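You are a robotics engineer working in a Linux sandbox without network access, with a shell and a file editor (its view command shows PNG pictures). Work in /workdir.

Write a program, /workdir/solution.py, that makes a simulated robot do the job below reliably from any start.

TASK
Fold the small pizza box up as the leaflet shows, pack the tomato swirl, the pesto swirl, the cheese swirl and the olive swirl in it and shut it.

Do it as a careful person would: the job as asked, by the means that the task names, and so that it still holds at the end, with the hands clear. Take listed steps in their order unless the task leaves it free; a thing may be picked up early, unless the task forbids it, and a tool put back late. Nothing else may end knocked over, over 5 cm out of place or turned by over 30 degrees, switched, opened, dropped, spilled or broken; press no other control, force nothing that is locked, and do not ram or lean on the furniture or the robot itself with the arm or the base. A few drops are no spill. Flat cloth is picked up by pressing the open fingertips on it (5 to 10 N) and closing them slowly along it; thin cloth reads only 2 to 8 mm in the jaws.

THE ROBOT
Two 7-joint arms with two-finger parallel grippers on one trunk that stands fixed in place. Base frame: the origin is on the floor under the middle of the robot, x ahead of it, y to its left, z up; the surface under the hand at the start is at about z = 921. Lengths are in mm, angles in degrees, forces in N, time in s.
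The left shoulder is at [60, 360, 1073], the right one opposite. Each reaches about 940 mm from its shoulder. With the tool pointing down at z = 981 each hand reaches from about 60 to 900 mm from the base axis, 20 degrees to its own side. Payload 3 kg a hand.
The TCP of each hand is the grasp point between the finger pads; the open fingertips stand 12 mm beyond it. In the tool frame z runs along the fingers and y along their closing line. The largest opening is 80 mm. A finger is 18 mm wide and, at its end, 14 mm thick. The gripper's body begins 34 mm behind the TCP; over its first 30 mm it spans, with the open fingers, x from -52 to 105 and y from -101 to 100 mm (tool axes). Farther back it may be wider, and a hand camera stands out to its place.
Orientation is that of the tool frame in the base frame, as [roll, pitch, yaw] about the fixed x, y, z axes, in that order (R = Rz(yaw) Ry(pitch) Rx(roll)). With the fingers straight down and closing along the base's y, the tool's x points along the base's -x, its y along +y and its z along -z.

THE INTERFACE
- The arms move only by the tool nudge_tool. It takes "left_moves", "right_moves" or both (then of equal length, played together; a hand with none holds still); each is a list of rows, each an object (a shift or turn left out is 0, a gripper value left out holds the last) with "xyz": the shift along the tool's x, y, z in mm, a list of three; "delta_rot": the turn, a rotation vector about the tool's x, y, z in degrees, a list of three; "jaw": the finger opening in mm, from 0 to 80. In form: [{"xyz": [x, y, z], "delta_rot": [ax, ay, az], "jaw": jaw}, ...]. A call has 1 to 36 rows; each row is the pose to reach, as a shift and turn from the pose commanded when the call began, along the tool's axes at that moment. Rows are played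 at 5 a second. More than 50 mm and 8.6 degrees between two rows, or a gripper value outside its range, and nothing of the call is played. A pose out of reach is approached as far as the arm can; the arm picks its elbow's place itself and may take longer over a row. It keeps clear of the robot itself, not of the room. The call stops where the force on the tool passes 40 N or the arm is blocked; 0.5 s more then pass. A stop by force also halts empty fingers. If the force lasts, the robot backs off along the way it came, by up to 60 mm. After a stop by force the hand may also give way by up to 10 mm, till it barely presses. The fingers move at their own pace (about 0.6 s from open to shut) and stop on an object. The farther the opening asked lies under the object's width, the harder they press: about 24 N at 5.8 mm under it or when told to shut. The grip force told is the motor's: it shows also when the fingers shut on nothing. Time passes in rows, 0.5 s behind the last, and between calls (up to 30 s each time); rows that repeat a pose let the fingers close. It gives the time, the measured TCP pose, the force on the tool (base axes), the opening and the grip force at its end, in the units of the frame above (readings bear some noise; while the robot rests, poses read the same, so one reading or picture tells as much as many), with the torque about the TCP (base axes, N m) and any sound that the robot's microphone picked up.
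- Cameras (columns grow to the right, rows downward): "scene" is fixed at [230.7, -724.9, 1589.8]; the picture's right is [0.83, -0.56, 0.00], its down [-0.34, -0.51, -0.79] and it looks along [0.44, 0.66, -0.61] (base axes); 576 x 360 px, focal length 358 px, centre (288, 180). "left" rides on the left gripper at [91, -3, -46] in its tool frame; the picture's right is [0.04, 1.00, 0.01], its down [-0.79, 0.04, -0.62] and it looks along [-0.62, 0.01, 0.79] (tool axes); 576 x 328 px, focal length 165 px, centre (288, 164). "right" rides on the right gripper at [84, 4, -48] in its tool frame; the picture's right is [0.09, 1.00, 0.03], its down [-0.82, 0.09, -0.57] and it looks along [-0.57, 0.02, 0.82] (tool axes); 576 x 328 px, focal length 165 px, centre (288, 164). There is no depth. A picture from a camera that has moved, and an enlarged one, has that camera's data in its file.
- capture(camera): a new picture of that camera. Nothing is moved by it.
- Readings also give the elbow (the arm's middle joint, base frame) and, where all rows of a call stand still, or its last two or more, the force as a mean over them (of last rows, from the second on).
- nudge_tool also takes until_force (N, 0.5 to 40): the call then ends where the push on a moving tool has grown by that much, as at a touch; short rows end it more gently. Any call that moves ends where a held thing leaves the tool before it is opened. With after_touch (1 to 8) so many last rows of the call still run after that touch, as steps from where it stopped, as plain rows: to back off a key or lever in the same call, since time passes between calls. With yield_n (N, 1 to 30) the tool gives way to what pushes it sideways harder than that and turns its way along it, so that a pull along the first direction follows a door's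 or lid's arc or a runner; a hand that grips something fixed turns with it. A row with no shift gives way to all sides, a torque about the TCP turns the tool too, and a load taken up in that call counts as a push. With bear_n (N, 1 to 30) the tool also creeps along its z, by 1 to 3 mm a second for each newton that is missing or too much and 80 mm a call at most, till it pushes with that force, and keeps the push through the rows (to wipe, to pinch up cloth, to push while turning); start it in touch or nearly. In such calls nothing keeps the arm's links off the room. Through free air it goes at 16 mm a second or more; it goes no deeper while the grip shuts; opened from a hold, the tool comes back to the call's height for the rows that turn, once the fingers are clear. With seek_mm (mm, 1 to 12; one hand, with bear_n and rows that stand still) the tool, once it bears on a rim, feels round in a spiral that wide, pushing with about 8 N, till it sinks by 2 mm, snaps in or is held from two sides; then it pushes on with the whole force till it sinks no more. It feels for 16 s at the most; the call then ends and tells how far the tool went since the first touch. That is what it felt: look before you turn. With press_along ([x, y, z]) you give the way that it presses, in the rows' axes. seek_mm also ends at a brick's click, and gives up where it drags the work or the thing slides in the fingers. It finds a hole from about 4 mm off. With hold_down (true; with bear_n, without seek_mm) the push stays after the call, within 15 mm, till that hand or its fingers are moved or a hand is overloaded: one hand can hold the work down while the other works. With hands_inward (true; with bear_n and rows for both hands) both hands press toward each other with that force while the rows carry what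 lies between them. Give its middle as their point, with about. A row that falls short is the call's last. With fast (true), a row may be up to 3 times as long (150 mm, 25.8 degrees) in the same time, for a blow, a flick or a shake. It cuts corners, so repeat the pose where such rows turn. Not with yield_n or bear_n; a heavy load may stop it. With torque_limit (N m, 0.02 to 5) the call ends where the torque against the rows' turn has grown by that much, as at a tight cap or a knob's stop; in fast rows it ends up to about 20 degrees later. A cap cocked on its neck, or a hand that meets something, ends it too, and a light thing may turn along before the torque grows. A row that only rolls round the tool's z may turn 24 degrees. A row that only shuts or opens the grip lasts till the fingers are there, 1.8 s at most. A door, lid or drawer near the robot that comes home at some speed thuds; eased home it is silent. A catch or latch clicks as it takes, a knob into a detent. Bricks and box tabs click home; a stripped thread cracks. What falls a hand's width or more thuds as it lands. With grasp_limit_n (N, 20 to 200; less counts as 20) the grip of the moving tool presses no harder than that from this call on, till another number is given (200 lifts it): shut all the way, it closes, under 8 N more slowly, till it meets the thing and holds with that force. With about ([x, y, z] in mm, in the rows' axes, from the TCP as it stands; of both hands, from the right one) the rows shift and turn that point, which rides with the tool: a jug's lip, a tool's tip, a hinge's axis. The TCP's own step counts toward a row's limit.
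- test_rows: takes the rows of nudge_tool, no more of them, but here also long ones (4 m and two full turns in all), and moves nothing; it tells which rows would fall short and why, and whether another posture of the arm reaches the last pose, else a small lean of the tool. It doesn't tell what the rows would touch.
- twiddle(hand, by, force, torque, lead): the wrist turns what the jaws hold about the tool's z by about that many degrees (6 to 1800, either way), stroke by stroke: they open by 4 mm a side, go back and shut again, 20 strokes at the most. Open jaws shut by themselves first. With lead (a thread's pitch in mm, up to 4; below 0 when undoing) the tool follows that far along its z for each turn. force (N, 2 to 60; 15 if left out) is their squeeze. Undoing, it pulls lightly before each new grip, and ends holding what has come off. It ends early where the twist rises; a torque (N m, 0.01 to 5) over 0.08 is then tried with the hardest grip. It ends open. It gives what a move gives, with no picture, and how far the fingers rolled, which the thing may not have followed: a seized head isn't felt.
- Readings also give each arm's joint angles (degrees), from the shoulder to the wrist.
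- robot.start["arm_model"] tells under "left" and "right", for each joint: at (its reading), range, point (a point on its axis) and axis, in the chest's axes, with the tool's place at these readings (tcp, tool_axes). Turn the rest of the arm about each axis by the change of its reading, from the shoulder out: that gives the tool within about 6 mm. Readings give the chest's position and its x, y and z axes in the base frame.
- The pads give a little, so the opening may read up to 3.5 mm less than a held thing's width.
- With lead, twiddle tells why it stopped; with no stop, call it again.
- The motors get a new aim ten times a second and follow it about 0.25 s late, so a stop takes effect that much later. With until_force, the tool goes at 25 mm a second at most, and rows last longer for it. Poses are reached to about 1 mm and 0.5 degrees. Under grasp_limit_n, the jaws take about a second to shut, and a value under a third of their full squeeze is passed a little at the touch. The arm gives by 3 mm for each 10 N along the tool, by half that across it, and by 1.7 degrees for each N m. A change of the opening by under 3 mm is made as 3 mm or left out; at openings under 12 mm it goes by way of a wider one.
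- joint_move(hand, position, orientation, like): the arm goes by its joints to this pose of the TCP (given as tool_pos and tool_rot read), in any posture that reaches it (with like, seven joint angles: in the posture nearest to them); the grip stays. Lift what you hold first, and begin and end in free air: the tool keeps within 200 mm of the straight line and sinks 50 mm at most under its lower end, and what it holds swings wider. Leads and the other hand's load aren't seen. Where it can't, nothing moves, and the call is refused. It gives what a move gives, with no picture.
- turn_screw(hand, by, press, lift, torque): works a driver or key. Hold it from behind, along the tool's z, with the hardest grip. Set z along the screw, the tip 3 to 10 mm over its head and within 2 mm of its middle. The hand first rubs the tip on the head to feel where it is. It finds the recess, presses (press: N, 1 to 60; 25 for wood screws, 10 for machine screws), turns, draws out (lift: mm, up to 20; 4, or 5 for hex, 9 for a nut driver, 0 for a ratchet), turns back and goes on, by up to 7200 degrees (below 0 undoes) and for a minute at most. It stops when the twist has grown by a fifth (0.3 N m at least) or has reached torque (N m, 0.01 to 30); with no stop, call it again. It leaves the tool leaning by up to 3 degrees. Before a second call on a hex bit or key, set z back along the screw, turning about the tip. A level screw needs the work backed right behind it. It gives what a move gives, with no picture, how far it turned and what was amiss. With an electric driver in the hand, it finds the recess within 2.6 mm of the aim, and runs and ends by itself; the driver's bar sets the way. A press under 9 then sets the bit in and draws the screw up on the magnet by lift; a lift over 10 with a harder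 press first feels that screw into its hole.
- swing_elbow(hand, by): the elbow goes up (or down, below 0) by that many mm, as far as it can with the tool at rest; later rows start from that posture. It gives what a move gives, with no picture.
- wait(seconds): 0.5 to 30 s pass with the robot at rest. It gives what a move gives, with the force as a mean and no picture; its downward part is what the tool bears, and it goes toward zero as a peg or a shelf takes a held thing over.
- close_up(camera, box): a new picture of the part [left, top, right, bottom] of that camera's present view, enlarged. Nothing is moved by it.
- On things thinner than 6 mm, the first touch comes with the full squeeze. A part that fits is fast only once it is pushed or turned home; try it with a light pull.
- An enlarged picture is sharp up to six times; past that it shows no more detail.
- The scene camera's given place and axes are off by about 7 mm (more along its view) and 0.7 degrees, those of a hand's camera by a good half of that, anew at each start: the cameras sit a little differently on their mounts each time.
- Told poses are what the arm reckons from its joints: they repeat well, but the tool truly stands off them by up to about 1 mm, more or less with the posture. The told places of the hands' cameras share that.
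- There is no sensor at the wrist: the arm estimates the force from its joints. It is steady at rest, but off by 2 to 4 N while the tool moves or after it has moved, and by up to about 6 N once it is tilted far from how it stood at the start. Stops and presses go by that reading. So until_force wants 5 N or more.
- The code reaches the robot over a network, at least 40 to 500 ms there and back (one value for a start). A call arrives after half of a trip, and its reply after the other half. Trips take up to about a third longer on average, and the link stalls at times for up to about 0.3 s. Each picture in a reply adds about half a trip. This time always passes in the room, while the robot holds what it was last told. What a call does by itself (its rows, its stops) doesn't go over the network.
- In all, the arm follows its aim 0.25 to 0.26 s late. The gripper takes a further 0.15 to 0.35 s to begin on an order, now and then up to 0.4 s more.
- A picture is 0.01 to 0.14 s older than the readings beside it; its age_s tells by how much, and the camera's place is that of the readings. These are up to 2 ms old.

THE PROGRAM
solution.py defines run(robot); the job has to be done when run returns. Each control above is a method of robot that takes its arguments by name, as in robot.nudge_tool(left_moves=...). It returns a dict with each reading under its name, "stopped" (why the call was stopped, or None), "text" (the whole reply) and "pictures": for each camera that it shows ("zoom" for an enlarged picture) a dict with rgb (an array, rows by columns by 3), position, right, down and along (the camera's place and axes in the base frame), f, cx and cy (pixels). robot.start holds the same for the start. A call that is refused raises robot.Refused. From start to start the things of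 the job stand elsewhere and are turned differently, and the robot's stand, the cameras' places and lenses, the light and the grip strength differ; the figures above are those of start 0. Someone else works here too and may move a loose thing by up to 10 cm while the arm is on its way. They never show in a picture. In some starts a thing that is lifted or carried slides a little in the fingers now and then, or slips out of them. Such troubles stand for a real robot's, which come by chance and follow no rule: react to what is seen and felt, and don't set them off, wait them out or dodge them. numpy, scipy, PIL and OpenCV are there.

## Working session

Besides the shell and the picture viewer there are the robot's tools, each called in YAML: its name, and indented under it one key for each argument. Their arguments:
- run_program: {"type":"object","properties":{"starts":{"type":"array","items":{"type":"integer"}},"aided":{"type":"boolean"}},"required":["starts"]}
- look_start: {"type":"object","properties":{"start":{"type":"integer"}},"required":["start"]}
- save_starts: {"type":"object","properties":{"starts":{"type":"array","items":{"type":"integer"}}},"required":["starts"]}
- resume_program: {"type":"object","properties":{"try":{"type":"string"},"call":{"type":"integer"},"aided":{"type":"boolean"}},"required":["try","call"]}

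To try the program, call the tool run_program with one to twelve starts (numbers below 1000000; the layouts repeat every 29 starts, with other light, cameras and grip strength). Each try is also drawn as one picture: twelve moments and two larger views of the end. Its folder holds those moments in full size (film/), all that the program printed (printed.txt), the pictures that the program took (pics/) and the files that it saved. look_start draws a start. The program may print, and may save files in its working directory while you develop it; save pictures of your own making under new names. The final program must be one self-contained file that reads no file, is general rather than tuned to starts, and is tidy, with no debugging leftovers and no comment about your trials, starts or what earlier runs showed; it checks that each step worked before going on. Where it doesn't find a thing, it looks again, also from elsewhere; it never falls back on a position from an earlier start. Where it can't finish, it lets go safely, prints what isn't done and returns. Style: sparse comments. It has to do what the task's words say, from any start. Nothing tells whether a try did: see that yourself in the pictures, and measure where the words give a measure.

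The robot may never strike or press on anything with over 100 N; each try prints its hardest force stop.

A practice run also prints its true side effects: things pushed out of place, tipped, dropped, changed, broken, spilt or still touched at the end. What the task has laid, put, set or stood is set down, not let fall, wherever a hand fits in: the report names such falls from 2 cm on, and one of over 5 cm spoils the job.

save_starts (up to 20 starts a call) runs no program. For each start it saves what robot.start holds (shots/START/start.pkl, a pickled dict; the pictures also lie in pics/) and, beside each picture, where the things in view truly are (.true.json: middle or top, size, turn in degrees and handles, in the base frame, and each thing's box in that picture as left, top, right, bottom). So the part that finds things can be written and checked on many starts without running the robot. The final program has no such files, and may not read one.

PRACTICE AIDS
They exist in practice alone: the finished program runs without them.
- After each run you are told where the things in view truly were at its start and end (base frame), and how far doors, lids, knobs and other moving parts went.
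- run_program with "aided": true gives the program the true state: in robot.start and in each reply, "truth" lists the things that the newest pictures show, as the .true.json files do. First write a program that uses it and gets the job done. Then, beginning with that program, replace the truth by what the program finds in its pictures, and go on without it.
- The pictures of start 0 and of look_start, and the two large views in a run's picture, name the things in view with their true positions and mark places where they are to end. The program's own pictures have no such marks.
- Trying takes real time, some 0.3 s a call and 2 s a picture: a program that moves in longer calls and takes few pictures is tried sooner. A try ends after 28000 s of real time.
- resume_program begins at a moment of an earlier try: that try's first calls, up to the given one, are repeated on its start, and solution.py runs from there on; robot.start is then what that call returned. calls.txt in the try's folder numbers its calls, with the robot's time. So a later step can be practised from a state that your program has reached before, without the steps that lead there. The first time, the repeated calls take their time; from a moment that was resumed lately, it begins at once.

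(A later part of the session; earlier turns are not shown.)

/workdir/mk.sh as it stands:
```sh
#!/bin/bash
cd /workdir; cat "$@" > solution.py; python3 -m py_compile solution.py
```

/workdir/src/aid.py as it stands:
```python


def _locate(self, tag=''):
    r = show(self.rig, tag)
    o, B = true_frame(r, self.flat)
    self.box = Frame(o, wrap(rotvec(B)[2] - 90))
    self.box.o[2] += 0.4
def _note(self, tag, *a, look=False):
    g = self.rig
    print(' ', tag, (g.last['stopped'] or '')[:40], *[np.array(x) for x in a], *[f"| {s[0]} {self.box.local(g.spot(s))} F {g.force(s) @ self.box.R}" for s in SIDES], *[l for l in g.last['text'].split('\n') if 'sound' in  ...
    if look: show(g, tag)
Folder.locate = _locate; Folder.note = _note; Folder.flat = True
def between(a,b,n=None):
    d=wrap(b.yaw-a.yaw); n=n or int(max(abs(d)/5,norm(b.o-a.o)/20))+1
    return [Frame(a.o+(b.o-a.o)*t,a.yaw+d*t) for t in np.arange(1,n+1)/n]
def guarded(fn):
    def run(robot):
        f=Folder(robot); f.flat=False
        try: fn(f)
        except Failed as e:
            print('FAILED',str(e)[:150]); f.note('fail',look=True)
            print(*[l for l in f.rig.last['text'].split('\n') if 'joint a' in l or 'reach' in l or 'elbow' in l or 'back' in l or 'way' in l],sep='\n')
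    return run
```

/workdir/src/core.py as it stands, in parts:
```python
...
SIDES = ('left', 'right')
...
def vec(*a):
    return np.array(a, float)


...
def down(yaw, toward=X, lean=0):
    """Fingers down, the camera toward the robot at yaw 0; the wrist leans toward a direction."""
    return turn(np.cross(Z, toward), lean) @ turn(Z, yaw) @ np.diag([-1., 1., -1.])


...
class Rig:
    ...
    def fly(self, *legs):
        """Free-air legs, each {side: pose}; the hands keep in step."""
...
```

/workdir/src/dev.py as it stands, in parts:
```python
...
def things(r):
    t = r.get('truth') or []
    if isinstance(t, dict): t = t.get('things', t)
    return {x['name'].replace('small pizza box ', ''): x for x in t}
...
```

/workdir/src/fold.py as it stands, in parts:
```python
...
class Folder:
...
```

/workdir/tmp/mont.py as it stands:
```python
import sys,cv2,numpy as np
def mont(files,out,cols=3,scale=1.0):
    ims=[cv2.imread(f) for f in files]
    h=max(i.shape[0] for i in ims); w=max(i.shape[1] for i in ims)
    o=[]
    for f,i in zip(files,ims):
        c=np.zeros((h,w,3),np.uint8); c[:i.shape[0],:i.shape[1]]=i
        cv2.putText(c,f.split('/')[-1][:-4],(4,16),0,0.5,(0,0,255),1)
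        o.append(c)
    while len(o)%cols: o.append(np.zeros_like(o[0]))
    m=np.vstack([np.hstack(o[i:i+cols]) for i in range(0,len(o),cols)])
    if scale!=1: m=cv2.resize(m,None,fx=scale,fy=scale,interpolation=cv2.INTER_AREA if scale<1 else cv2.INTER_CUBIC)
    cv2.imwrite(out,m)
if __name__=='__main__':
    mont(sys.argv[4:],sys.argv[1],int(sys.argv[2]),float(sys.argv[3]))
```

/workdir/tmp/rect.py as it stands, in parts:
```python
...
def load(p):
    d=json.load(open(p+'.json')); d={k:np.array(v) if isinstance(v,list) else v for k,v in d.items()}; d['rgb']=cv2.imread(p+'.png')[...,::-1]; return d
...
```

resume_program:
  try: "040_start26"
  call: 265
  aided: true

```text
start 26: the program ran to its end; ended at 659 s after 49 calls; force stops 0; side effects: none; picture: runs/047_start26/film.png
truly, at the start (base frame, mm): small pizza box middle [706.0, -223.0, 919.0], turned 60.0 degrees; tomato swirl middle [759.0, 195.0, 940.0], turned -152.0 degrees; small pizza box inside top [704.0, -223.0, 920.0], turned 60.0 degrees; pesto swirl middle [742.0, 267.0, 940.0], turned -112.0 degrees; cheese swirl middle [852.0, 218.0, 940.0], turned -30.0 degrees; olive swirl middle [851.0, 287.0, 940.0], turned -65.0 degrees; small pizza box left lid wing middle [453.0, -197.0, 919.0], turned to 0.0 degrees (shut 90.0, open 0.0); small pizza box left back ear middle [549.0, -263.0, 919.0], turned to 0.0 degrees (shut 90.0, open 0.0); small pizza box lid middle [506.0, -110.0, 919.0], turned to 0.0 degrees (shut 90.0, open 0.0); small pizza box back wall middle [604.0, -165.0, 919.0], turned to -0.0 degrees (shut 90.0, open 0.0); small pizza box lid flap middle [413.0, -57.0, 919.0], turned to 0.0 degrees (shut 90.0, open 0.0); small pizza box right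 lid wing middle [554.0, -20.0, 919.0], turned to 0.0 degrees (shut 90.0, open 0.0); small pizza box left side middle [650.0, -321.0, 919.0], turned to 0.0 degrees (shut 90.0, open 0.0); small serving board middle [785.0, 254.0, 923.0], turned -82.0 degrees; small pizza box right back ear middle [660.0, -68.0, 919.0], turned to 0.0 degrees (shut 90.0, open 0.0); small pizza box right side middle [761.0, -126.0, 919.0], turned to 0.0 degrees (shut 90.0, open 0.0)
truly, at the end (base frame, mm): small pizza box middle [596.0, -132.0, 919.0], turned 45.0 degrees; tomato swirl middle [759.0, 195.0, 940.0], turned -152.0 degrees; small pizza box inside top [595.0, -131.0, 921.0], turned 45.0 degrees; pesto swirl middle [742.0, 267.0, 940.0], turned -112.0 degrees; cheese swirl middle [852.0, 218.0, 940.0], turned -30.0 degrees; olive swirl middle [851.0, 287.0, 940.0], turned -65.0 degrees; small pizza box wall top middle [659.0, -194.0, 971.0], turned to 78.9 degrees (shut 90.0, open 0.0); small pizza box lid middle [591.0, -127.0, 968.0], turned to 93.7 degrees (shut 90.0, open 0.0); small pizza box inner wall middle [656.0, -192.0, 946.0], turned to 100.2 degrees (shut 90.0, open 0.0); small pizza box lid flap middle [653.0, -189.0, 945.0], turned to 86.1 degrees (shut 90.0, open 0.0); small pizza box front wall middle [662.0, -197.0, 945.0], turned to 89.6 degrees (shut 90.0, open 0.0); small pizza box back wall middle [530.0, -67.0, 945.0], turned to 87.8 degrees (shut 90.0, open 0.0); small pizza box right back ear middle [574.0, -29.0, 945.0], turned to 90.0 degrees (shut 90.0, open 0.0); small pizza box right front ear middle [699.0, -153.0, 945.0], turned to 89.6 degrees (shut 90.0, open 0.0); small pizza box left back ear middle [493.0, -112.0, 945.0], turned to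 90.0 degrees (shut 90.0, open 0.0); small pizza box right side middle [657.0, -70.0, 945.0], turned to 89.5 degrees (shut 90.0, open 0.0)
truly, parts that move: small pizza box left lid wing turns from 90 (shut) to 0 (open) degrees: 0 at the start, 0 to 93.4 on the way, 93.4 at the end; small pizza box left back ear turns from 90 (shut) to 0 (open) degrees: 0 at the start, 0 to 95.4 on the way, 90 at the end; small pizza box lid turns from 90 (shut) to 0 (open) degrees: 0 at the start, -1 to 93.7 on the way, 93.7 at the end; small pizza box back wall turns from 90 (shut) to 0 (open) degrees: -0 at the start, -0.1 to 90.7 on the way, 87.8 at the end; small pizza box lid flap turns from 90 (shut) to 0 (open) degrees: 0 at the start, 0 to 124.2 on the way, 86.1 at the end; small pizza box right lid wing turns from 90 (shut) to 0 (open) degrees: 0 at the start, 0 to 96.2 on the way, 95.9 at the end; small pizza box left side turns from 90 (shut) to 0 (open) degrees: 0 at the start, 0 to 89.8 on the way, 88.7 at the end; small pizza box right back ear turns from 90 (shut) to 0 (open) degrees: 0 at the start, 0 to 96 on the way, 90 at the end
1.3  1.6] | r [ 61.7 -86.   32.4] F [ 0.5 -1.5  0.1]
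## over 614.5 [596.0, -133.0, 919.0] 45.0  bwl 91 fwl 90 iwl 100 lber 95 llwg 93 lse 89 ld 44 rber 96 rlwg 96 wtp 79
  down  | l [-58.3  11.6  59.9] F [0.3 2.  1.4] | r [185.8 -87.4  89.9] F [-1.6 -0.6 -1.5]
## down 619.2 [599.0, -136.0, 919.0] 45.0  bwl 91 lber 95 llwg 93 lse 89 ld 67 lfp 55 rber 96 rlwg 96 rse 89 wtp 79
  tucked  | l [-59.4  11.3  59.8] F [-3.1  2.1  0.7] | r [78.5  0.5 83.7] F [ 4.  -0.6 -1.1]
## tucked 625.1 [592.0, -127.0, 919.0] 45.0  bwl 89 fwl 90 iwl 100 lber 95 ld 72 rber 96 rfer 90 rlwg 96 rse 89 wtp 79
  in  | l [-56.3  11.5  49.1] F [-4.7  0.7  5.8] | r [83.   1.1 58.1] F [ 3.7 -0.9  9.9]
## in 628.4 [593.0, -129.0, 919.0] 45.0  bwl 91 fwl 90 iwl 100 lber 95 ld 78 rber 96 rfer 90 rlwg 96 rse 89 wtp 79
  free  | l [-54.8  11.1  46.3] F [-0.6  1.8  1.3] | r [ 67.8   0.5 102.6] F [ 0.3 -1.3 -0.8]
## free 630.8 [595.0, -131.0, 919.0] 45.0  bwl 88 fwl 90 iwl 100 lber 95 ld 84 rber 95 rfer 90 rlwg 96 rse 89 wtp 79
  press  | l [-54.7  11.3  45.9] F [-0.7  1.6  0.2] | r [68.5  0.8 73.7] F [-0.2 -1.4  0.8]
## press 633.3 [596.0, -131.0, 919.0] 45.0  bwl 87 fwl 90 iwl 100 lber 90 ld 87 rber 90 rfer 90 rlwg 96 rse 89 wtp 79
  press  | l [-54.7  11.2  46. ] F [-0.6  1.6  0.3] | r [68.8  0.5 62.2] F [-1.  -1.1  1.4]
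## press 635.5 [595.0, -131.0, 919.0] 45.0  bwl 87 fwl 90 iwl 100 lber 90 ld 90 rber 90 rfer 90 rlwg 96 rse 89 wtp 79
  press  | l [-54.7  11.1  46. ] F [-0.6  1.6  0.2] | r [68.5  1.  57.7] F [-1.3 -1.3  1.4]
## press 636.7 [595.0, -131.0, 919.0] 45.0  bwl 88 fwl 90 iwl 100 lber 90 ld 92 rber 90 rfer 90 rlwg 96 rse 89 wtp 79
  press  | l [-54.7  11.2  46. ] F [-0.6  1.6  0.2] | r [68.6  1.  54.2] F [-1.1 -0.5  0.2]
## press 638.5 [595.0, -131.0, 919.0] 45.0  bwl 88 fwl 90 iwl 100 lber 90 ld 93 rber 90 rfer 90 rlwg 96 rse 89 wtp 79
  press  | l [-54.8  11.2  46. ] F [-0.6  1.6  0.2] | r [68.6  0.9 51.7] F [-0.9 -0.4  1.4]
## press 639.6 [595.0, -131.0, 919.0] 45.0  bwl 88 fwl 90 iwl 100 lber 90 ld 94 rber 90 rfer 90 rlwg 96 rse 90 wtp 79
  pressed  | l [-54.8  11.2  46. ] F [-0.6  1.6  0.2] | r [68.6  0.9 51.7] F [-0.9 -0.4  1.4]
## pressed 639.6 [595.0, -131.0, 919.0] 45.0  bwl 88 fwl 90 iwl 100 lber 90 ld 94 rber 90 rfer 90 rlwg 96 rse 90 wtp 79
## end 647.6 [596.0, -132.0, 919.0] 45.0  bwl 88 fwl 90 iwl 100 lber 90 ld 94 rber 90 rfer 90 rlwg 96 rse 90 wtp 79
## end 647.6 [596.0, -132.0, 919.0] 45.0  bwl 88 fwl 90 iwl 100 lber 90 ld 94 rber 90 rfer 90 rlwg 96 rse 90 wtp 79
```

View /workdir/runs/047_start26/film.png

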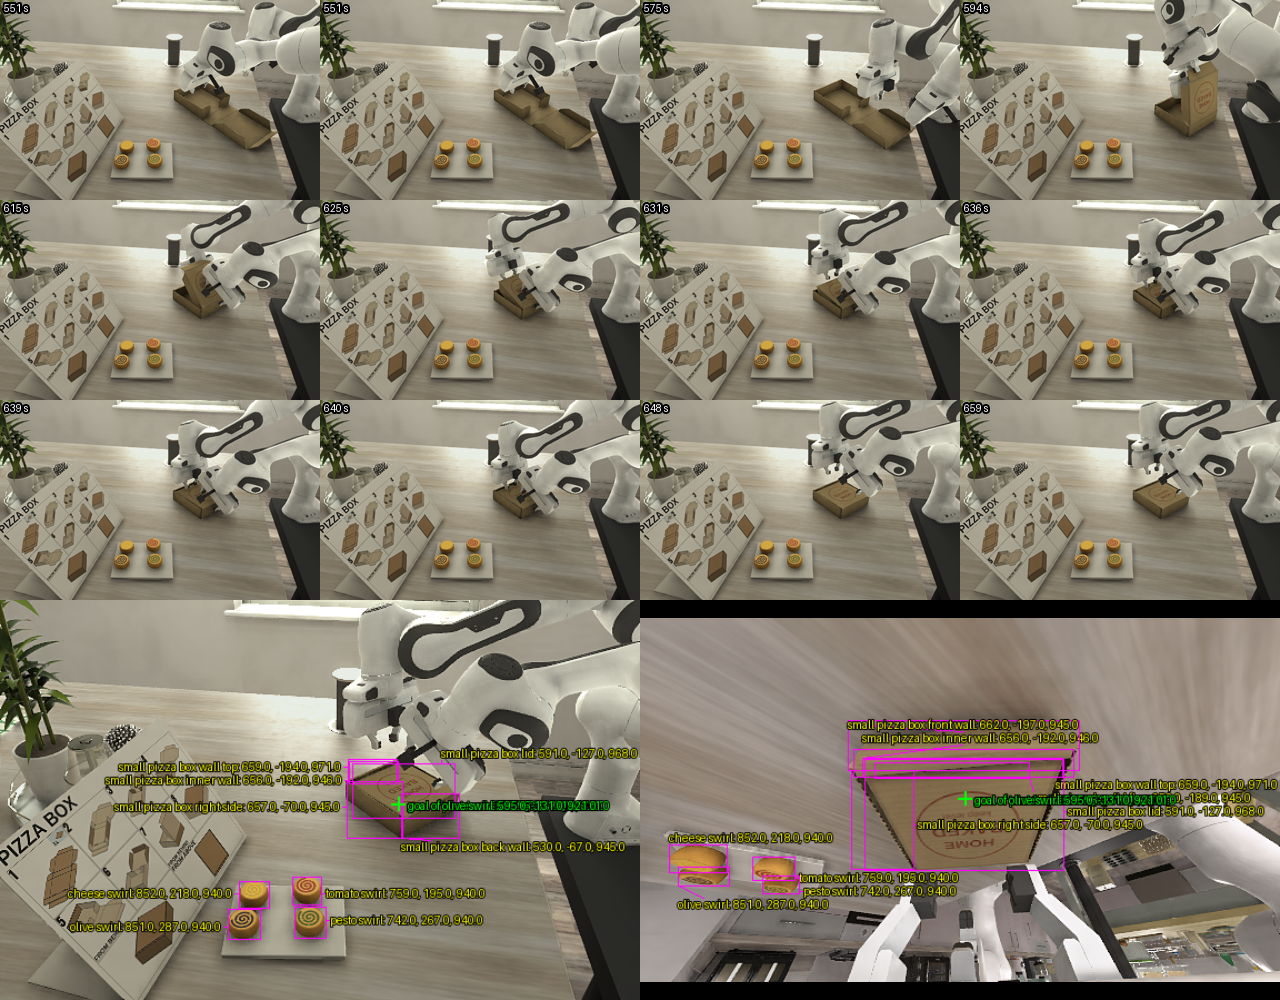

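```bash
cd /workdir && head -14 runs/047_start26/printed.txt; cp src/fold.py src/fold_v1.py
```

```text
##  550.8 [591.0, -130.0, 919.0] 45.0  fwl 90 iwl 100 lber 95 lse 90 rber 96 rfer 90 rlwg 96 rse 89 wtp 79
  over  | l [-306.2    0.2   27.9] F [-1.6  2.2  2.5] | r [-189.8    0.2    4. ] F [-0.5 -7.2 20.9]
## over 566.0 [591.0, -129.0, 919.0] 45.0  iwl 100 lber 95 llwg 93 lse 90 lfp 124 rber 96 rlwg 96 rse 89
## flap 575.3 [592.0, -130.0, 919.0] 45.0  lber 95 llwg 93 lse 90 lfp 72 rber 96 rlwg 96 rse 89 wtp 79
  pinch  2.9 2.9 | l [-324.2   29.4   23.7] F [1.4 1.  0.7] | r [ 23.8 -85.7  32.4] F [-1.5 -0.3 -0.6]
  lifted  | l [-176.7   30.5  243.3] F [-0.8  1.8  1.2] | r [-115.4  -86.4   33.4] F [ 0.3 -0.9  3.2]
## lifted 587.8 [492.0, -30.0, 922.0] 45.0 1 bwl 91 fwl 90 iwl 100 lber 95 llwg 93 lse 89 ld 11 lfp 29 rlwg 96 wtp 79
  rest  | l [-232.9   30.   198.9] F [-0.3  1.2  0.9] | r [ 24.2 -86.3  32.3] F [-1.  -1.1 -0.4]
## rest 598.6 [592.0, -129.0, 919.0] 46.0  fwl 90 iwl 100 lber 95 llwg 93 lse 89 lfp 51 rfer 90 rlwg 96 wtp 79
  pinch  2.9 | l [-233.    29.9  198.9] F [-0.2  1.3  0.9] | r [ 61.6 -86.1  32.4] F [ 0.1 -0.8  0.4]
  over  | l [-76.7  11.4  86.7] F [-0.3  1.3  1.6] | r [ 61.7 -86.   32.4] F [ 0.5 -1.5  0.1]
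## over 614.5 [596.0, -133.0, 919.0] 45.0  bwl 91 fwl 90 iwl 100 lber 95 llwg 93 lse 89 ld 44 rber 96 rlwg 96 wtp 79
  down  | l [-58.3  11.6  59.9] F [0.3 2.  1.4] | r [185.8 -87.4  89.9] F [-1.6 -0.6 -1.5]
## down 619.2 [599.0, -136.0, 919.0] 45.0  bwl 91 lber 95 llwg 93 lse 89 ld 67 lfp 55 rber 96 rlwg 96 rse 89 wtp 79
```

```bash
cd /workdir; python3 tmp/mont.py tmp/a.png 4 0.8 $(for n in 0 3 7 9 13 16 19 22; do echo shots/$n/pics/000_left.png shots/$n/pics/000_right.png; done); cat shots/0/pics/000_left.json; cat tmp/maps.py; python3 -c "
import pickle
s=pickle.load(open('/workdir/shots/0/start.pkl','rb')); print(s.keys()); print({k:(v if k!='rgb' else v.shape) for k,v in s['pictures']['left'].items()})"
```

```text
{"position": [427.4, 309.9, 1206.7], "right": [-0.0356, 0.9993, -0.0127], "down": [0.7851, 0.0358, 0.6183], "along": [0.6183, 0.012, -0.7859], "f": 164.9, "cx": 288.0, "cy": 164.0, "age_s": 0.038}import json,pickle,numpy as np,cv2,sys
sys.path.insert(0,'tmp')
from rect import proj
ims=[]
for s in range(29):
    T={}
    for c in ['scene','left','right']:
        for t in json.load(open(f'shots/{s}/pics/000_{c}.true.json'))['things']: T[t['name']]=t
    b=T['small pizza box']; z=b['foot_top_z'][0]
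    d=pickle.load(open(f'shots/{s}/start.pkl','rb'))
    k=4
    X,Y=np.meshgrid(np.arange(1150,100,-k),np.arange(600,-850,-k),indexing='ij')
    P=np.stack([X,Y,np.full(X.shape,z)],-1).astype(float)
    out=np.zeros(X.shape+(3,),np.uint8)
    for n in ['scene','right']:
        c=d['pictures'][n]; uv=proj(c,P).astype(np.float32)-.5
        h,w=c['rgb'].shape[:2]
        im=cv2.remap(c['rgb'],uv[...,0],uv[...,1],cv2.INTER_LINEAR); ok=(uv[...,0]>0)&(uv[...,0]<w-1)&(uv[...,1]>0)&(uv[...,1]<(h-1 if n=='scene' else h-1))&((P-c['position'])@c['along']>0)
        out[ok]=im[ok]
    out=out[...,::-1].copy()
    for x in range(200,1200,200): cv2.line(out,(0,(1150-x)//k),(400,(1150-x)//k),(255,0,0),1)
    for y in range(-800,600,200): cv2.line(out,((600-y)//k,0),((600-y)//k,400),(255,0,0) if y else (0,0,255),1)
    cv2.putText(out,str(s),(5,25),0,.8,(0,0,255),2)
    ims.append(out)
ims.append(np.zeros_like(ims[0]))
cv2.imwrite('tmp/a.png',np.vstack([np.hstack(ims[i:i+5]) for i in range(0,30,5)]))
dict_keys(['stopped', 'text', 'time_s', 'left_tool_pos', 'left_tool_rot', 'left_force', 'left_moment', 'left_opening', 'left_gripper_force', 'left_joint angles', 'left_elbow', 'right_tool_pos', 'right_tool_rot', 'right_force', 'right_moment', 'right_opening', 'right_gripper_force', 'right_joint angles', 'right_elbow', 'chest position', 'chest axes', 'pictures', 'arm_model'])
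{'position': array([ 427.4,  309.9, 1206.7]), 'right': array([-0.0356,  0.9993, -0.0127]), 'down': array([0.7851, 0.0358, 0.6183]), 'along': array([ 0.6183,  0.012 , -0.7859]), 'f': 164.9, 'cx': 288.0, 'cy': 164.0, 'age_s': 0.038, 'rgb': (328, 576, 3)}
```

View /workdir/tmp/a.png

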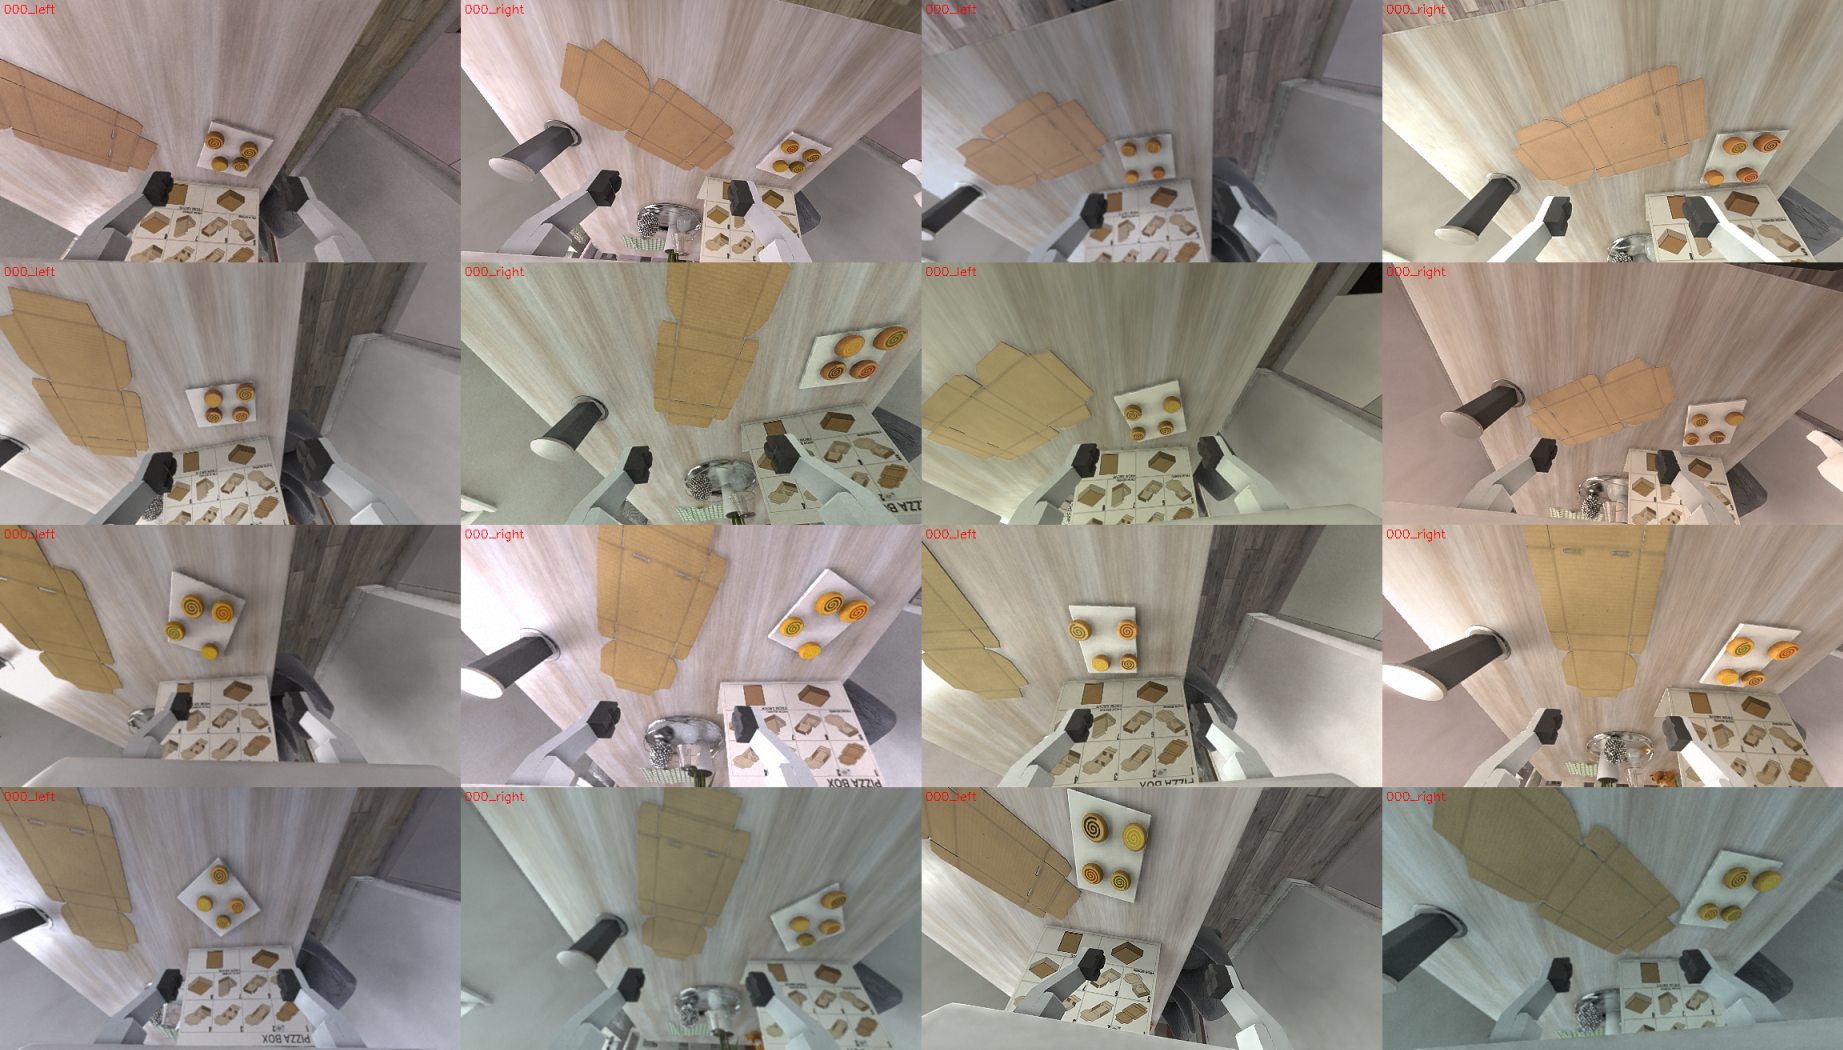

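```bash
cd /workdir && cat > src/e21.py <<'E'

def run(robot):
    f=Folder(robot); g=f.rig
    T=things(robot.start); z=T['small pizza box']['foot_top_z'][0]
    for x,lean in ((420,25),(520,-15)):
        g.fly({'left':(vec(x,230,1250),down(-10,X,lean),80),'right':(vec(x,-230,1250),down(0,X,lean),80)})
        for s in SIDES: T.update(things(robot.capture(camera=s)))
E
./mk.sh src/core.py src/fold.py src/dev.py src/aid.py src/e21.py
```

```text
(no output)
```

run_program:
  starts: [9,13,16,19,20,22]
  aided: true

```text
start 9: the program ran to its end; ended at 4 s after 6 calls; force stops 0; side effects: none; picture: runs/048_start9/film.png
truly, at the start (base frame, mm): small pizza box middle [717.0, -358.0, 933.0], turned 29.0 degrees; tomato swirl middle [756.0, 96.0, 955.0], turned -134.0 degrees; small pizza box inside top [716.0, -357.0, 935.0], turned 29.0 degrees; pesto swirl middle [661.0, 87.0, 955.0], turned 7.0 degrees; cheese swirl middle [637.0, 199.0, 955.0], turned -65.0 degrees; olive swirl middle [734.0, 187.0, 955.0], turned 145.0 degrees; small serving board middle [693.0, 153.0, 938.0], turned -75.0 degrees; small pizza box lid flap middle [551.0, -65.0, 933.0], turned to 0.0 degrees (shut 90.0, open 0.0); small pizza box left lid wing middle [514.0, -206.0, 933.0], turned to 0.0 degrees (shut 90.0, open 0.0); small pizza box left back ear middle [562.0, -312.0, 933.0], turned to 0.0 degrees (shut 90.0, open 0.0); small pizza box lid middle [604.0, -159.0, 933.0], turned to 0.0 degrees (shut 90.0, open 0.0); small pizza box back wall middle [659.0, -256.0, 933.0], turned to -0.0 degrees (shut 90.0, open 0.0); small pizza box right lid wing middle [691.0, -106.0, 933.0], turned to 0.0 degrees (shut 90.0, open 0.0); small pizza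 box left side middle [619.0, -413.0, 933.0], turned to 0.0 degrees (shut 90.0, open 0.0); small pizza box right back ear middle [757.0, -202.0, 933.0], turned to 0.0 degrees (shut 90.0, open 0.0)
truly, at the end (base frame, mm): small pizza box middle [717.0, -358.0, 933.0], turned 29.0 degrees; tomato swirl middle [756.0, 96.0, 955.0], turned -134.0 degrees; small pizza box inside top [716.0, -357.0, 935.0], turned 29.0 degrees; pesto swirl middle [661.0, 87.0, 955.0], turned 7.0 degrees; cheese swirl middle [637.0, 199.0, 955.0], turned -65.0 degrees; olive swirl middle [734.0, 187.0, 955.0], turned 145.0 degrees; small pizza box left lid wing middle [514.0, -206.0, 933.0], turned to 0.0 degrees (shut 90.0, open 0.0); small pizza box left back ear middle [562.0, -312.0, 933.0], turned to 0.0 degrees (shut 90.0, open 0.0); small pizza box lid middle [604.0, -159.0, 933.0], turned to 0.0 degrees (shut 90.0, open 0.0); small pizza box back wall middle [659.0, -256.0, 933.0], turned to -0.0 degrees (shut 90.0, open 0.0); small pizza box lid flap middle [551.0, -65.0, 933.0], turned to 0.0 degrees (shut 90.0, open 0.0); small serving board middle [693.0, 153.0, 938.0], turned -75.0 degrees; small pizza box left side middle [619.0, -413.0, 933.0], turned to 0.0 degrees (shut 90.0, open 0.0); small pizza box right lid wing middle [691.0, -106.0, 933.0], turned to 0.0 degrees (shut 90.0, open 0.0); small pizza box right back ear middle [757.0, -202.0, 933.0], turned to 0.0 degrees (shut 90.0, open 0.0); small pizza box right side middle [814.0, -303.0, 933.0], turned to 0.0 degrees (shut 90.0, open 0.0)
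truly, parts that move: small pizza box lid flap turns from 90 (shut) to 0 (open) degrees: 0 at the start, 0 to 0 on the way, 0 at the end; small pizza box left lid wing turns from 90 (shut) to 0 (open) degrees: 0 at the start, 0 to 0 on the way, 0 at the end; small pizza box left back ear turns from 90 (shut) to 0 (open) degrees: 0 at the start, 0 to 0 on the way, 0 at the end; small pizza box lid turns from 90 (shut) to 0 (open) degrees: 0 at the start, 0 to 0 on the way, 0 at the end; small pizza box back wall turns from 90 (shut) to 0 (open) degrees: -0 at the start, -0 to -0 on the way, -0 at the end; small pizza box right lid wing turns from 90 (shut) to 0 (open) degrees: 0 at the start, 0 to 0 on the way, 0 at the end; small pizza box left side turns from 90 (shut) to 0 (open) degrees: 0 at the start, 0 to 0 on the way, 0 at the end; small pizza box right back ear turns from 90 (shut) to 0 (open) degrees: 0 at the start, 0 to 0 on the way, 0 at the end

start 13: the program ran to its end; ended at 5 s after 6 calls; force stops 0; side effects: none; picture: runs/048_start13/film.png
truly, at the start (base frame, mm): small pizza box middle [577.0, -152.0, 918.0], turned -108.0 degrees; tomato swirl middle [569.0, 339.0, 939.0], turned -48.0 degrees; small pizza box inside top [579.0, -152.0, 920.0], turned -108.0 degrees; pesto swirl middle [616.0, 206.0, 939.0], turned 53.0 degrees; cheese swirl middle [686.0, 290.0, 939.0], turned 104.0 degrees; olive swirl middle [554.0, 269.0, 939.0], turned -18.0 degrees; small serving board middle [602.0, 280.0, 922.0], turned -113.0 degrees; small pizza box left side middle [612.0, -45.0, 918.0], turned to 0.0 degrees (shut 90.0, open 0.0); small pizza box left front ear middle [501.0, -9.0, 918.0], turned to -0.0 degrees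 (shut 90.0, open 0.0); small pizza box front wall middle [466.0, -115.0, 918.0], turned to -0.0 degrees (shut 90.0, open 0.0); small pizza box wall top middle [438.0, -106.0, 918.0], turned to -0.0 degrees (shut 90.0, open 0.0); small pizza box inner wall middle [411.0, -97.0, 918.0], turned to -0.0 degrees (shut 90.0, open 0.0); small pizza box left back ear middle [723.0, -82.0, 918.0], turned to 0.0 degrees (shut 90.0, open 0.0); small pizza box back wall middle [689.0, -188.0, 918.0], turned to -0.0 degrees (shut 90.0, open 0.0); small pizza box right side middle [542.0, -258.0, 918.0], turned to 0.0 degrees (shut 90.0, open 0.0); small pizza box right front ear middle [431.0, -221.0, 918.0], turned to -0.0 degrees (shut 90.0, open 0.0)
truly, at the end (base frame, mm): small pizza box middle [577.0, -152.0, 918.0], turned -108.0 degrees; tomato swirl middle [569.0, 339.0, 939.0], turned -48.0 degrees; small pizza box inside top [579.0, -152.0, 920.0], turned -108.0 degrees; pesto swirl middle [616.0, 206.0, 939.0], turned 53.0 degrees; cheese swirl middle [686.0, 290.0, 939.0], turned 104.0 degrees; olive swirl middle [554.0, 269.0, 939.0], turned -18.0 degrees; small pizza box right side middle [542.0, -258.0, 918.0], turned to 0.0 degrees (shut 90.0, open 0.0); small serving board middle [602.0, 280.0, 922.0], turned -113.0 degrees; small pizza box right front ear middle [431.0, -221.0, 918.0], turned to -0.0 degrees (shut 90.0, open 0.0); small pizza box front wall middle [466.0, -115.0, 918.0], turned to -0.0 degrees (shut 90.0, open 0.0); small pizza box wall top middle [438.0, -106.0, 918.0], turned to -0.0 degrees (shut 90.0, open 0.0); small pizza box right back ear middle [653.0, -294.0, 918.0], turned to 0.0 degrees (shut 90.0, open 0.0); small pizza box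 inner wall middle [411.0, -97.0, 918.0], turned to -0.0 degrees (shut 90.0, open 0.0); small pizza box back wall middle [689.0, -188.0, 918.0], turned to -0.0 degrees (shut 90.0, open 0.0); small pizza box left side middle [612.0, -45.0, 918.0], turned to 0.0 degrees (shut 90.0, open 0.0); small pizza box left front ear middle [501.0, -9.0, 918.0], turned to -0.0 degrees (shut 90.0, open 0.0)
truly, parts that move: small pizza box left side turns from 90 (shut) to 0 (open) degrees: 0 at the start, 0 to 0 on the way, 0 at the end; small pizza box left front ear turns from 90 (shut) to 0 (open) degrees: -0 at the start, -0 to -0 on the way, -0 at the end; small pizza box front wall turns from 90 (shut) to 0 (open) degrees: -0 at the start, -0 to -0 on the way, -0 at the end; small pizza box wall top turns from 90 (shut) to 0 (open) degrees: -0 at the start, -0 to -0 on the way, -0 at the end; small pizza box inner wall turns from 90 (shut) to 0 (open) degrees: -0 at the start, -0 to -0 on the way, -0 at the end; small pizza box left back ear turns from 90 (shut) to 0 (open) degrees: 0 at the start, 0 to 0 on the way, 0 at the end; small pizza box back wall turns from 90 (shut) to 0 (open) degrees: -0 at the start, -0 to -0 on the way, -0 at the end; small pizza box right side turns from 90 (shut) to 0 (open) degrees: 0 at the start, 0 to 0 on the way, 0 at the end

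start 16: the program ran to its end; ended at 5 s after 6 calls; force stops 0; side effects: none; picture: runs/048_start16/film.png
truly, at the start (base frame, mm): small pizza box middle [583.0, -303.0, 934.0], turned -88.0 degrees; tomato swirl middle [668.0, 202.0, 957.0], turned 39.0 degrees; small pizza box inside top [584.0, -303.0, 935.0], turned -88.0 degrees; pesto swirl middle [668.0, 82.0, 957.0], turned 107.0 degrees; cheese swirl middle [773.0, 112.0, 957.0], turned 158.0 degrees; olive swirl middle [772.0, 196.0, 957.0], turned 144.0 degrees; small pizza box back wall middle [700.0, -299.0, 934.0], turned to -0.0 degrees (shut 90.0, open 0.0); small pizza box left side middle [578.0, -191.0, 934.0], turned to 0.0 degrees (shut 90.0, open 0.0); small pizza box left back ear middle [695.0, -187.0, 934.0], turned to 0.0 degrees (shut 90.0, open 0.0); small serving board middle [719.0, 141.0, 938.0], turned -92.0 degrees; small pizza box right side middle [587.0, -415.0, 934.0], turned to 0.0 degrees (shut 90.0, open 0.0); small pizza box front wall middle [465.0, -307.0, 934.0], turned to -0.0 degrees (shut 90.0, open 0.0); small pizza box right back ear middle [703.0, -411.0, 934.0], turned to 0.0 degrees (shut 90.0, open 0.0); small pizza box left front ear middle [461.0, -195.0, 934.0], turned to -0.0 degrees (shut 90.0, open 0.0); small pizza box lid middle [812.0, -295.0, 934.0], turned to 0.0 degrees (shut 90.0, open 0.0); small pizza box wall top middle [437.0, -308.0, 934.0], turned to -0.0 degrees (shut 90.0, open 0.0)
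truly, at the end (base frame, mm): small pizza box middle [583.0, -303.0, 934.0], turned -88.0 degrees; tomato swirl middle [668.0, 202.0, 957.0], turned 39.0 degrees; small pizza box inside top [584.0, -303.0, 935.0], turned -88.0 degrees; pesto swirl middle [668.0, 82.0, 957.0], turned 107.0 degrees; cheese swirl middle [773.0, 112.0, 957.0], turned 158.0 degrees; olive swirl middle [772.0, 196.0, 957.0], turned 144.0 degrees; small pizza box left front ear middle [461.0, -195.0, 934.0], turned to -0.0 degrees (shut 90.0, open 0.0); small pizza box left side middle [578.0, -191.0, 934.0], turned to 0.0 degrees (shut 90.0, open 0.0); small pizza box front wall middle [465.0, -307.0, 934.0], turned to -0.0 degrees (shut 90.0, open 0.0); small pizza box wall top middle [437.0, -308.0, 934.0], turned to -0.0 degrees (shut 90.0, open 0.0); small pizza box inner wall middle [408.0, -309.0, 934.0], turned to -0.0 degrees (shut 90.0, open 0.0); small pizza box left back ear middle [695.0, -187.0, 934.0], turned to 0.0 degrees (shut 90.0, open 0.0); small pizza box back wall middle [700.0, -299.0, 934.0], turned to -0.0 degrees (shut 90.0, open 0.0); small pizza box right front ear middle [469.0, -419.0, 934.0], turned to -0.0 degrees (shut 90.0, open 0.0); small pizza box right side middle [587.0, -415.0, 934.0], turned to 0.0 degrees (shut 90.0, open 0.0); small serving board middle [719.0, 141.0, 938.0], turned -92.0 degrees
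truly, parts that move: small pizza box back wall turns from 90 (shut) to 0 (open) degrees: -0 at the start, -0 to -0 on the way, -0 at the end; small pizza box left side turns from 90 (shut) to 0 (open) degrees: 0 at the start, 0 to 0 on the way, 0 at the end; small pizza box left back ear turns from 90 (shut) to 0 (open) degrees: 0 at the start, 0 to 0 on the way, 0 at the end; small pizza box right side turns from 90 (shut) to 0 (open) degrees: 0 at the start, 0 to 0 on the way, 0 at the end; small pizza box front wall turns from 90 (shut) to 0 (open) degrees: -0 at the start, -0 to -0 on the way, -0 at the end; small pizza box right back ear turns from 90 (shut) to 0 (open) degrees: 0 at the start, 0 to 0 on the way, 0 at the end; small pizza box left front ear turns from 90 (shut) to 0 (open) degrees: -0 at the start, -0 to -0 on the way, -0 at the end; small pizza box lid turns from 90 (shut) to 0 (open) degrees: 0 at the start, 0 to 0 on the way, 0 at the end

start 19: the program ran to its end; ended at 5 s after 6 calls; force stops 0; side effects: bm yoke tipped; bm yoke on the floor; picture: runs/048_start19/film.png
truly, at the start (base frame, mm): small pizza box middle [497.0, -328.0, 931.0], turned -103.0 degrees; tomato swirl middle [633.0, 142.0, 955.0], turned -111.0 degrees; small pizza box inside top [499.0, -328.0, 932.0], turned -103.0 degrees; pesto swirl middle [693.0, 96.0, 955.0], turned 33.0 degrees; cheese swirl middle [623.0, 41.0, 955.0], turned 42.0 degrees; olive swirl middle [537.0, 95.0, 955.0], turned -94.0 degrees; small pizza box left side middle [522.0, -218.0, 931.0], turned to 0.0 degrees (shut 90.0, open 0.0); small pizza box front wall middle [383.0, -302.0, 931.0], turned to -0.0 degrees (shut 90.0, open 0.0); small pizza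 box wall top middle [354.0, -296.0, 931.0], turned to -0.0 degrees (shut 90.0, open 0.0); small serving board middle [632.0, 88.0, 936.0], turned 128.0 degrees; small pizza box left front ear middle [407.0, -193.0, 931.0], turned to -0.0 degrees (shut 90.0, open 0.0); small pizza box right side middle [472.0, -437.0, 931.0], turned to 0.0 degrees (shut 90.0, open 0.0); small pizza box back wall middle [611.0, -353.0, 931.0], turned to -0.0 degrees (shut 90.0, open 0.0); small pizza box inner wall middle [327.0, -290.0, 931.0], turned to -0.0 degrees (shut 90.0, open 0.0); small pizza box right front ear middle [358.0, -411.0, 931.0], turned to -0.0 degrees (shut 90.0, open 0.0); small pizza box left back ear middle [635.0, -244.0, 931.0], turned to 0.0 degrees (shut 90.0, open 0.0)
truly, at the end (base frame, mm): small pizza box middle [497.0, -328.0, 931.0], turned -103.0 degrees; tomato swirl middle [633.0, 142.0, 955.0], turned -111.0 degrees; small pizza box inside top [499.0, -328.0, 932.0], turned -103.0 degrees; pesto swirl middle [693.0, 96.0, 955.0], turned 33.0 degrees; cheese swirl middle [623.0, 41.0, 955.0], turned 42.0 degrees; olive swirl middle [537.0, 95.0, 955.0], turned -94.0 degrees; small pizza box left side middle [522.0, -218.0, 931.0], turned to 0.0 degrees (shut 90.0, open 0.0); small pizza box left back ear middle [635.0, -244.0, 931.0], turned to 0.0 degrees (shut 90.0, open 0.0); small pizza box left front ear middle [407.0, -193.0, 931.0], turned to -0.0 degrees (shut 90.0, open 0.0); small pizza box back wall middle [611.0, -353.0, 931.0], turned to -0.0 degrees (shut 90.0, open 0.0); small pizza box front wall middle [383.0, -302.0, 931.0], turned to -0.0 degrees (shut 90.0, open 0.0); small serving board middle [632.0, 88.0, 936.0], turned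 128.0 degrees; small pizza box wall top middle [354.0, -296.0, 931.0], turned to -0.0 degrees (shut 90.0, open 0.0); small pizza box inner wall middle [327.0, -290.0, 931.0], turned to -0.0 degrees (shut 90.0, open 0.0); small pizza box right side middle [472.0, -437.0, 931.0], turned to 0.0 degrees (shut 90.0, open 0.0); small pizza box left lid wing middle [746.0, -279.0, 931.0], turned to 0.0 degrees (shut 90.0, open 0.0)
truly, parts that move: small pizza box left side turns from 90 (shut) to 0 (open) degrees: 0 at the start, 0 to 0 on the way, 0 at the end; small pizza box front wall turns from 90 (shut) to 0 (open) degrees: -0 at the start, -0 to -0 on the way, -0 at the end; small pizza box wall top turns from 90 (shut) to 0 (open) degrees: -0 at the start, -0 to -0 on the way, -0 at the end; small pizza box left front ear turns from 90 (shut) to 0 (open) degrees: -0 at the start, -0 to -0 on the way, -0 at the end; small pizza box right side turns from 90 (shut) to 0 (open) degrees: 0 at the start, 0 to 0 on the way, 0 at the end; small pizza box back wall turns from 90 (shut) to 0 (open) degrees: -0 at the start, -0 to -0 on the way, -0 at the end; small pizza box inner wall turns from 90 (shut) to 0 (open) degrees: -0 at the start, -0 to -0 on the way, -0 at the end; small pizza box right front ear turns from 90 (shut) to 0 (open) degrees: -0 at the start, -0 to -0 on the way, -0 at the end

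start 20: the program ran to its end; ended at 4 s after 6 calls; force stops 0; side effects: none; picture: runs/048_start20/film.png
truly, at the start (base frame, mm): small pizza box middle [580.0, -243.0, 935.0], turned 100.0 degrees; tomato swirl middle [578.0, 83.0, 959.0], turned 82.0 degrees; small pizza box inside top [578.0, -244.0, 937.0], turned 100.0 degrees; pesto swirl middle [683.0, 91.0, 959.0], turned -142.0 degrees; cheese swirl middle [557.0, 10.0, 959.0], turned 79.0 degrees; olive swirl middle [650.0, -10.0, 959.0], turned 116.0 degrees; small pizza box left side middle [600.0, -354.0, 935.0], turned to 0.0 degrees (shut 90.0, open 0.0); small pizza box left back ear middle [485.0, -375.0, 935.0], turned to 0.0 degrees (shut 90.0, open 0.0); small pizza box back wall middle [464.0, -265.0, 935.0], turned to -0.0 degrees (shut 90.0, open 0.0); small serving board middle [624.0, 43.0, 940.0], turned 174.0 degrees; small pizza box left lid wing middle [369.0, -385.0, 935.0], turned to 0.0 degrees (shut 90.0, open 0.0); small pizza box left front ear middle [715.0, -333.0, 935.0], turned to -0.0 degrees (shut 90.0, open 0.0); small pizza box lid middle [354.0, -285.0, 935.0], turned to 0.0 degrees (shut 90.0, open 0.0); small pizza box front wall middle [695.0, -222.0, 935.0], turned to -0.0 degrees (shut 90.0, open 0.0); small pizza box wall top middle [723.0, -217.0, 935.0], turned to -0.0 degrees (shut 90.0, open 0.0); small pizza box right back ear middle [445.0, -154.0, 935.0], turned to 0.0 degrees (shut 90.0, open 0.0)
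truly, at the end (base frame, mm): small pizza box middle [580.0, -243.0, 935.0], turned 100.0 degrees; tomato swirl middle [578.0, 83.0, 959.0], turned 82.0 degrees; small pizza box inside top [578.0, -244.0, 937.0], turned 100.0 degrees; pesto swirl middle [683.0, 91.0, 959.0], turned -142.0 degrees; cheese swirl middle [557.0, 10.0, 959.0], turned 79.0 degrees; olive swirl middle [650.0, -10.0, 959.0], turned 116.0 degrees; small pizza box back wall middle [464.0, -265.0, 935.0], turned to -0.0 degrees (shut 90.0, open 0.0); small pizza box right side middle [560.0, -133.0, 935.0], turned to 0.0 degrees (shut 90.0, open 0.0); small pizza box right back ear middle [445.0, -154.0, 935.0], turned to 0.0 degrees (shut 90.0, open 0.0); small pizza box left side middle [600.0, -354.0, 935.0], turned to 0.0 degrees (shut 90.0, open 0.0); small pizza box left back ear middle [485.0, -375.0, 935.0], turned to 0.0 degrees (shut 90.0, open 0.0); small pizza box lid middle [354.0, -285.0, 935.0], turned to 0.0 degrees (shut 90.0, open 0.0); small pizza box front wall middle [695.0, -222.0, 935.0], turned to -0.0 degrees (shut 90.0, open 0.0); small pizza box right lid wing middle [332.0, -185.0, 935.0], turned to 0.0 degrees (shut 90.0, open 0.0); small pizza box right front ear middle [675.0, -112.0, 935.0], turned to -0.0 degrees (shut 90.0, open 0.0); small pizza box wall top middle [723.0, -217.0, 935.0], turned to -0.0 degrees (shut 90.0, open 0.0)
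truly, parts that move: small pizza box left side turns from 90 (shut) to 0 (open) degrees: 0 at the start, 0 to 0 on the way, 0 at the end; small pizza box left back ear turns from 90 (shut) to 0 (open) degrees: 0 at the start, 0 to 0 on the way, 0 at the end; small pizza box back wall turns from 90 (shut) to 0 (open) degrees: -0 at the start, -0 to -0 on the way, -0 at the end; small pizza box left lid wing turns from 90 (shut) to 0 (open) degrees: 0 at the start, 0 to 0 on the way, 0 at the end; small pizza box left front ear turns from 90 (shut) to 0 (open) degrees: -0 at the start, -0 to -0 on the way, -0 at the end; small pizza box lid turns from 90 (shut) to 0 (open) degrees: 0 at the start, 0 to 0 on the way, 0 at the end; small pizza box front wall turns from 90 (shut) to 0 (open) degrees: -0 at the start, -0 to -0 on the way, -0 at the end; small pizza box wall top turns from 90 (shut) to 0 (open) degrees: -0 at the start, -0 to -0 on the way, -0 at the end

start 22: the program ran to its end; ended at 4 s after 6 calls; force stops 0; side effects: none; picture: runs/048_start22/film.png
truly, at the start (base frame, mm): small pizza box middle [649.0, -150.0, 917.0], turned 137.0 degrees; tomato swirl middle [658.0, 110.0, 938.0], turned -72.0 degrees; small pizza box inside top [648.0, -151.0, 918.0], turned 137.0 degrees; pesto swirl middle [669.0, 178.0, 938.0], turned -42.0 degrees; cheese swirl middle [577.0, 215.0, 938.0], turned -45.0 degrees; olive swirl middle [566.0, 137.0, 938.0], turned 67.0 degrees; small pizza box right back ear middle [487.0, -160.0, 917.0], turned to 0.0 degrees (shut 90.0, open 0.0); small pizza box right side middle [566.0, -74.0, 917.0], turned to 0.0 degrees (shut 90.0, open 0.0); small pizza box back wall middle [569.0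, -236.0, 917.0], turned to -0.0 degrees (shut 90.0, open 0.0); small serving board middle [623.0, 147.0, 921.0], turned -102.0 degrees; small pizza box right lid wing middle [416.0, -251.0, 917.0], turned to 0.0 degrees (shut 90.0, open 0.0); small pizza box lid middle [493.0, -318.0, 917.0], turned to 0.0 degrees (shut 90.0, open 0.0); small pizza box right front ear middle [646.0, 12.0, 917.0], turned to -0.0 degrees (shut 90.0, open 0.0); small pizza box left back ear middle [651.0, -312.0, 917.0], turned to 0.0 degrees (shut 90.0, open 0.0); small pizza box front wall middle [728.0, -64.0, 917.0], turned to -0.0 degrees (shut 90.0, open 0.0); small pizza box left side middle [731.0, -226.0, 917.0], turned to 0.0 degrees (shut 90.0, open 0.0)
truly, at the end (base frame, mm): small pizza box middle [649.0, -150.0, 917.0], turned 137.0 degrees; tomato swirl middle [658.0, 110.0, 938.0], turned -72.0 degrees; small pizza box inside top [648.0, -151.0, 918.0], turned 137.0 degrees; pesto swirl middle [669.0, 178.0, 938.0], turned -42.0 degrees; cheese swirl middle [577.0, 215.0, 938.0], turned -45.0 degrees; olive swirl middle [566.0, 137.0, 938.0], turned 67.0 degrees; small pizza box back wall middle [569.0, -236.0, 917.0], turned to -0.0 degrees (shut 90.0, open 0.0); small pizza box right back ear middle [487.0, -160.0, 917.0], turned to 0.0 degrees (shut 90.0, open 0.0); small pizza box lid middle [493.0, -318.0, 917.0], turned to 0.0 degrees (shut 90.0, open 0.0); small pizza box right lid wing middle [416.0, -251.0, 917.0], turned to 0.0 degrees (shut 90.0, open 0.0); small serving board middle [623.0, 147.0, 921.0], turned -102.0 degrees; small pizza box left back ear middle [651.0, -312.0, 917.0], turned to 0.0 degrees (shut 90.0, open 0.0); small pizza box right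 side middle [566.0, -74.0, 917.0], turned to 0.0 degrees (shut 90.0, open 0.0); small pizza box left lid wing middle [565.0, -390.0, 917.0], turned to 0.0 degrees (shut 90.0, open 0.0); small pizza box lid flap middle [420.0, -397.0, 917.0], turned to 0.0 degrees (shut 90.0, open 0.0); small pizza box left side middle [731.0, -226.0, 917.0], turned to 0.0 degrees (shut 90.0, open 0.0)
truly, parts that move: small pizza box right back ear turns from 90 (shut) to 0 (open) degrees: 0 at the start, 0 to 0 on the way, 0 at the end; small pizza box right side turns from 90 (shut) to 0 (open) degrees: 0 at the start, 0 to 0 on the way, 0 at the end; small pizza box back wall turns from 90 (shut) to 0 (open) degrees: -0 at the start, -0 to -0 on the way, -0 at the end; small pizza box right lid wing turns from 90 (shut) to 0 (open) degrees: 0 at the start, 0 to 0 on the way, 0 at the end; small pizza box lid turns from 90 (shut) to 0 (open) degrees: 0 at the start, 0 to 0 on the way, 0 at the end; small pizza box right front ear turns from 90 (shut) to 0 (open) degrees: -0 at the start, -0 to -0 on the way, -0 at the end; small pizza box left back ear turns from 90 (shut) to 0 (open) degrees: 0 at the start, 0 to 0 on the way, 0 at the end; small pizza box front wall turns from 90 (shut) to 0 (open) degrees: -0 at the start, -0 to -0 on the way, -0 at the end
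```

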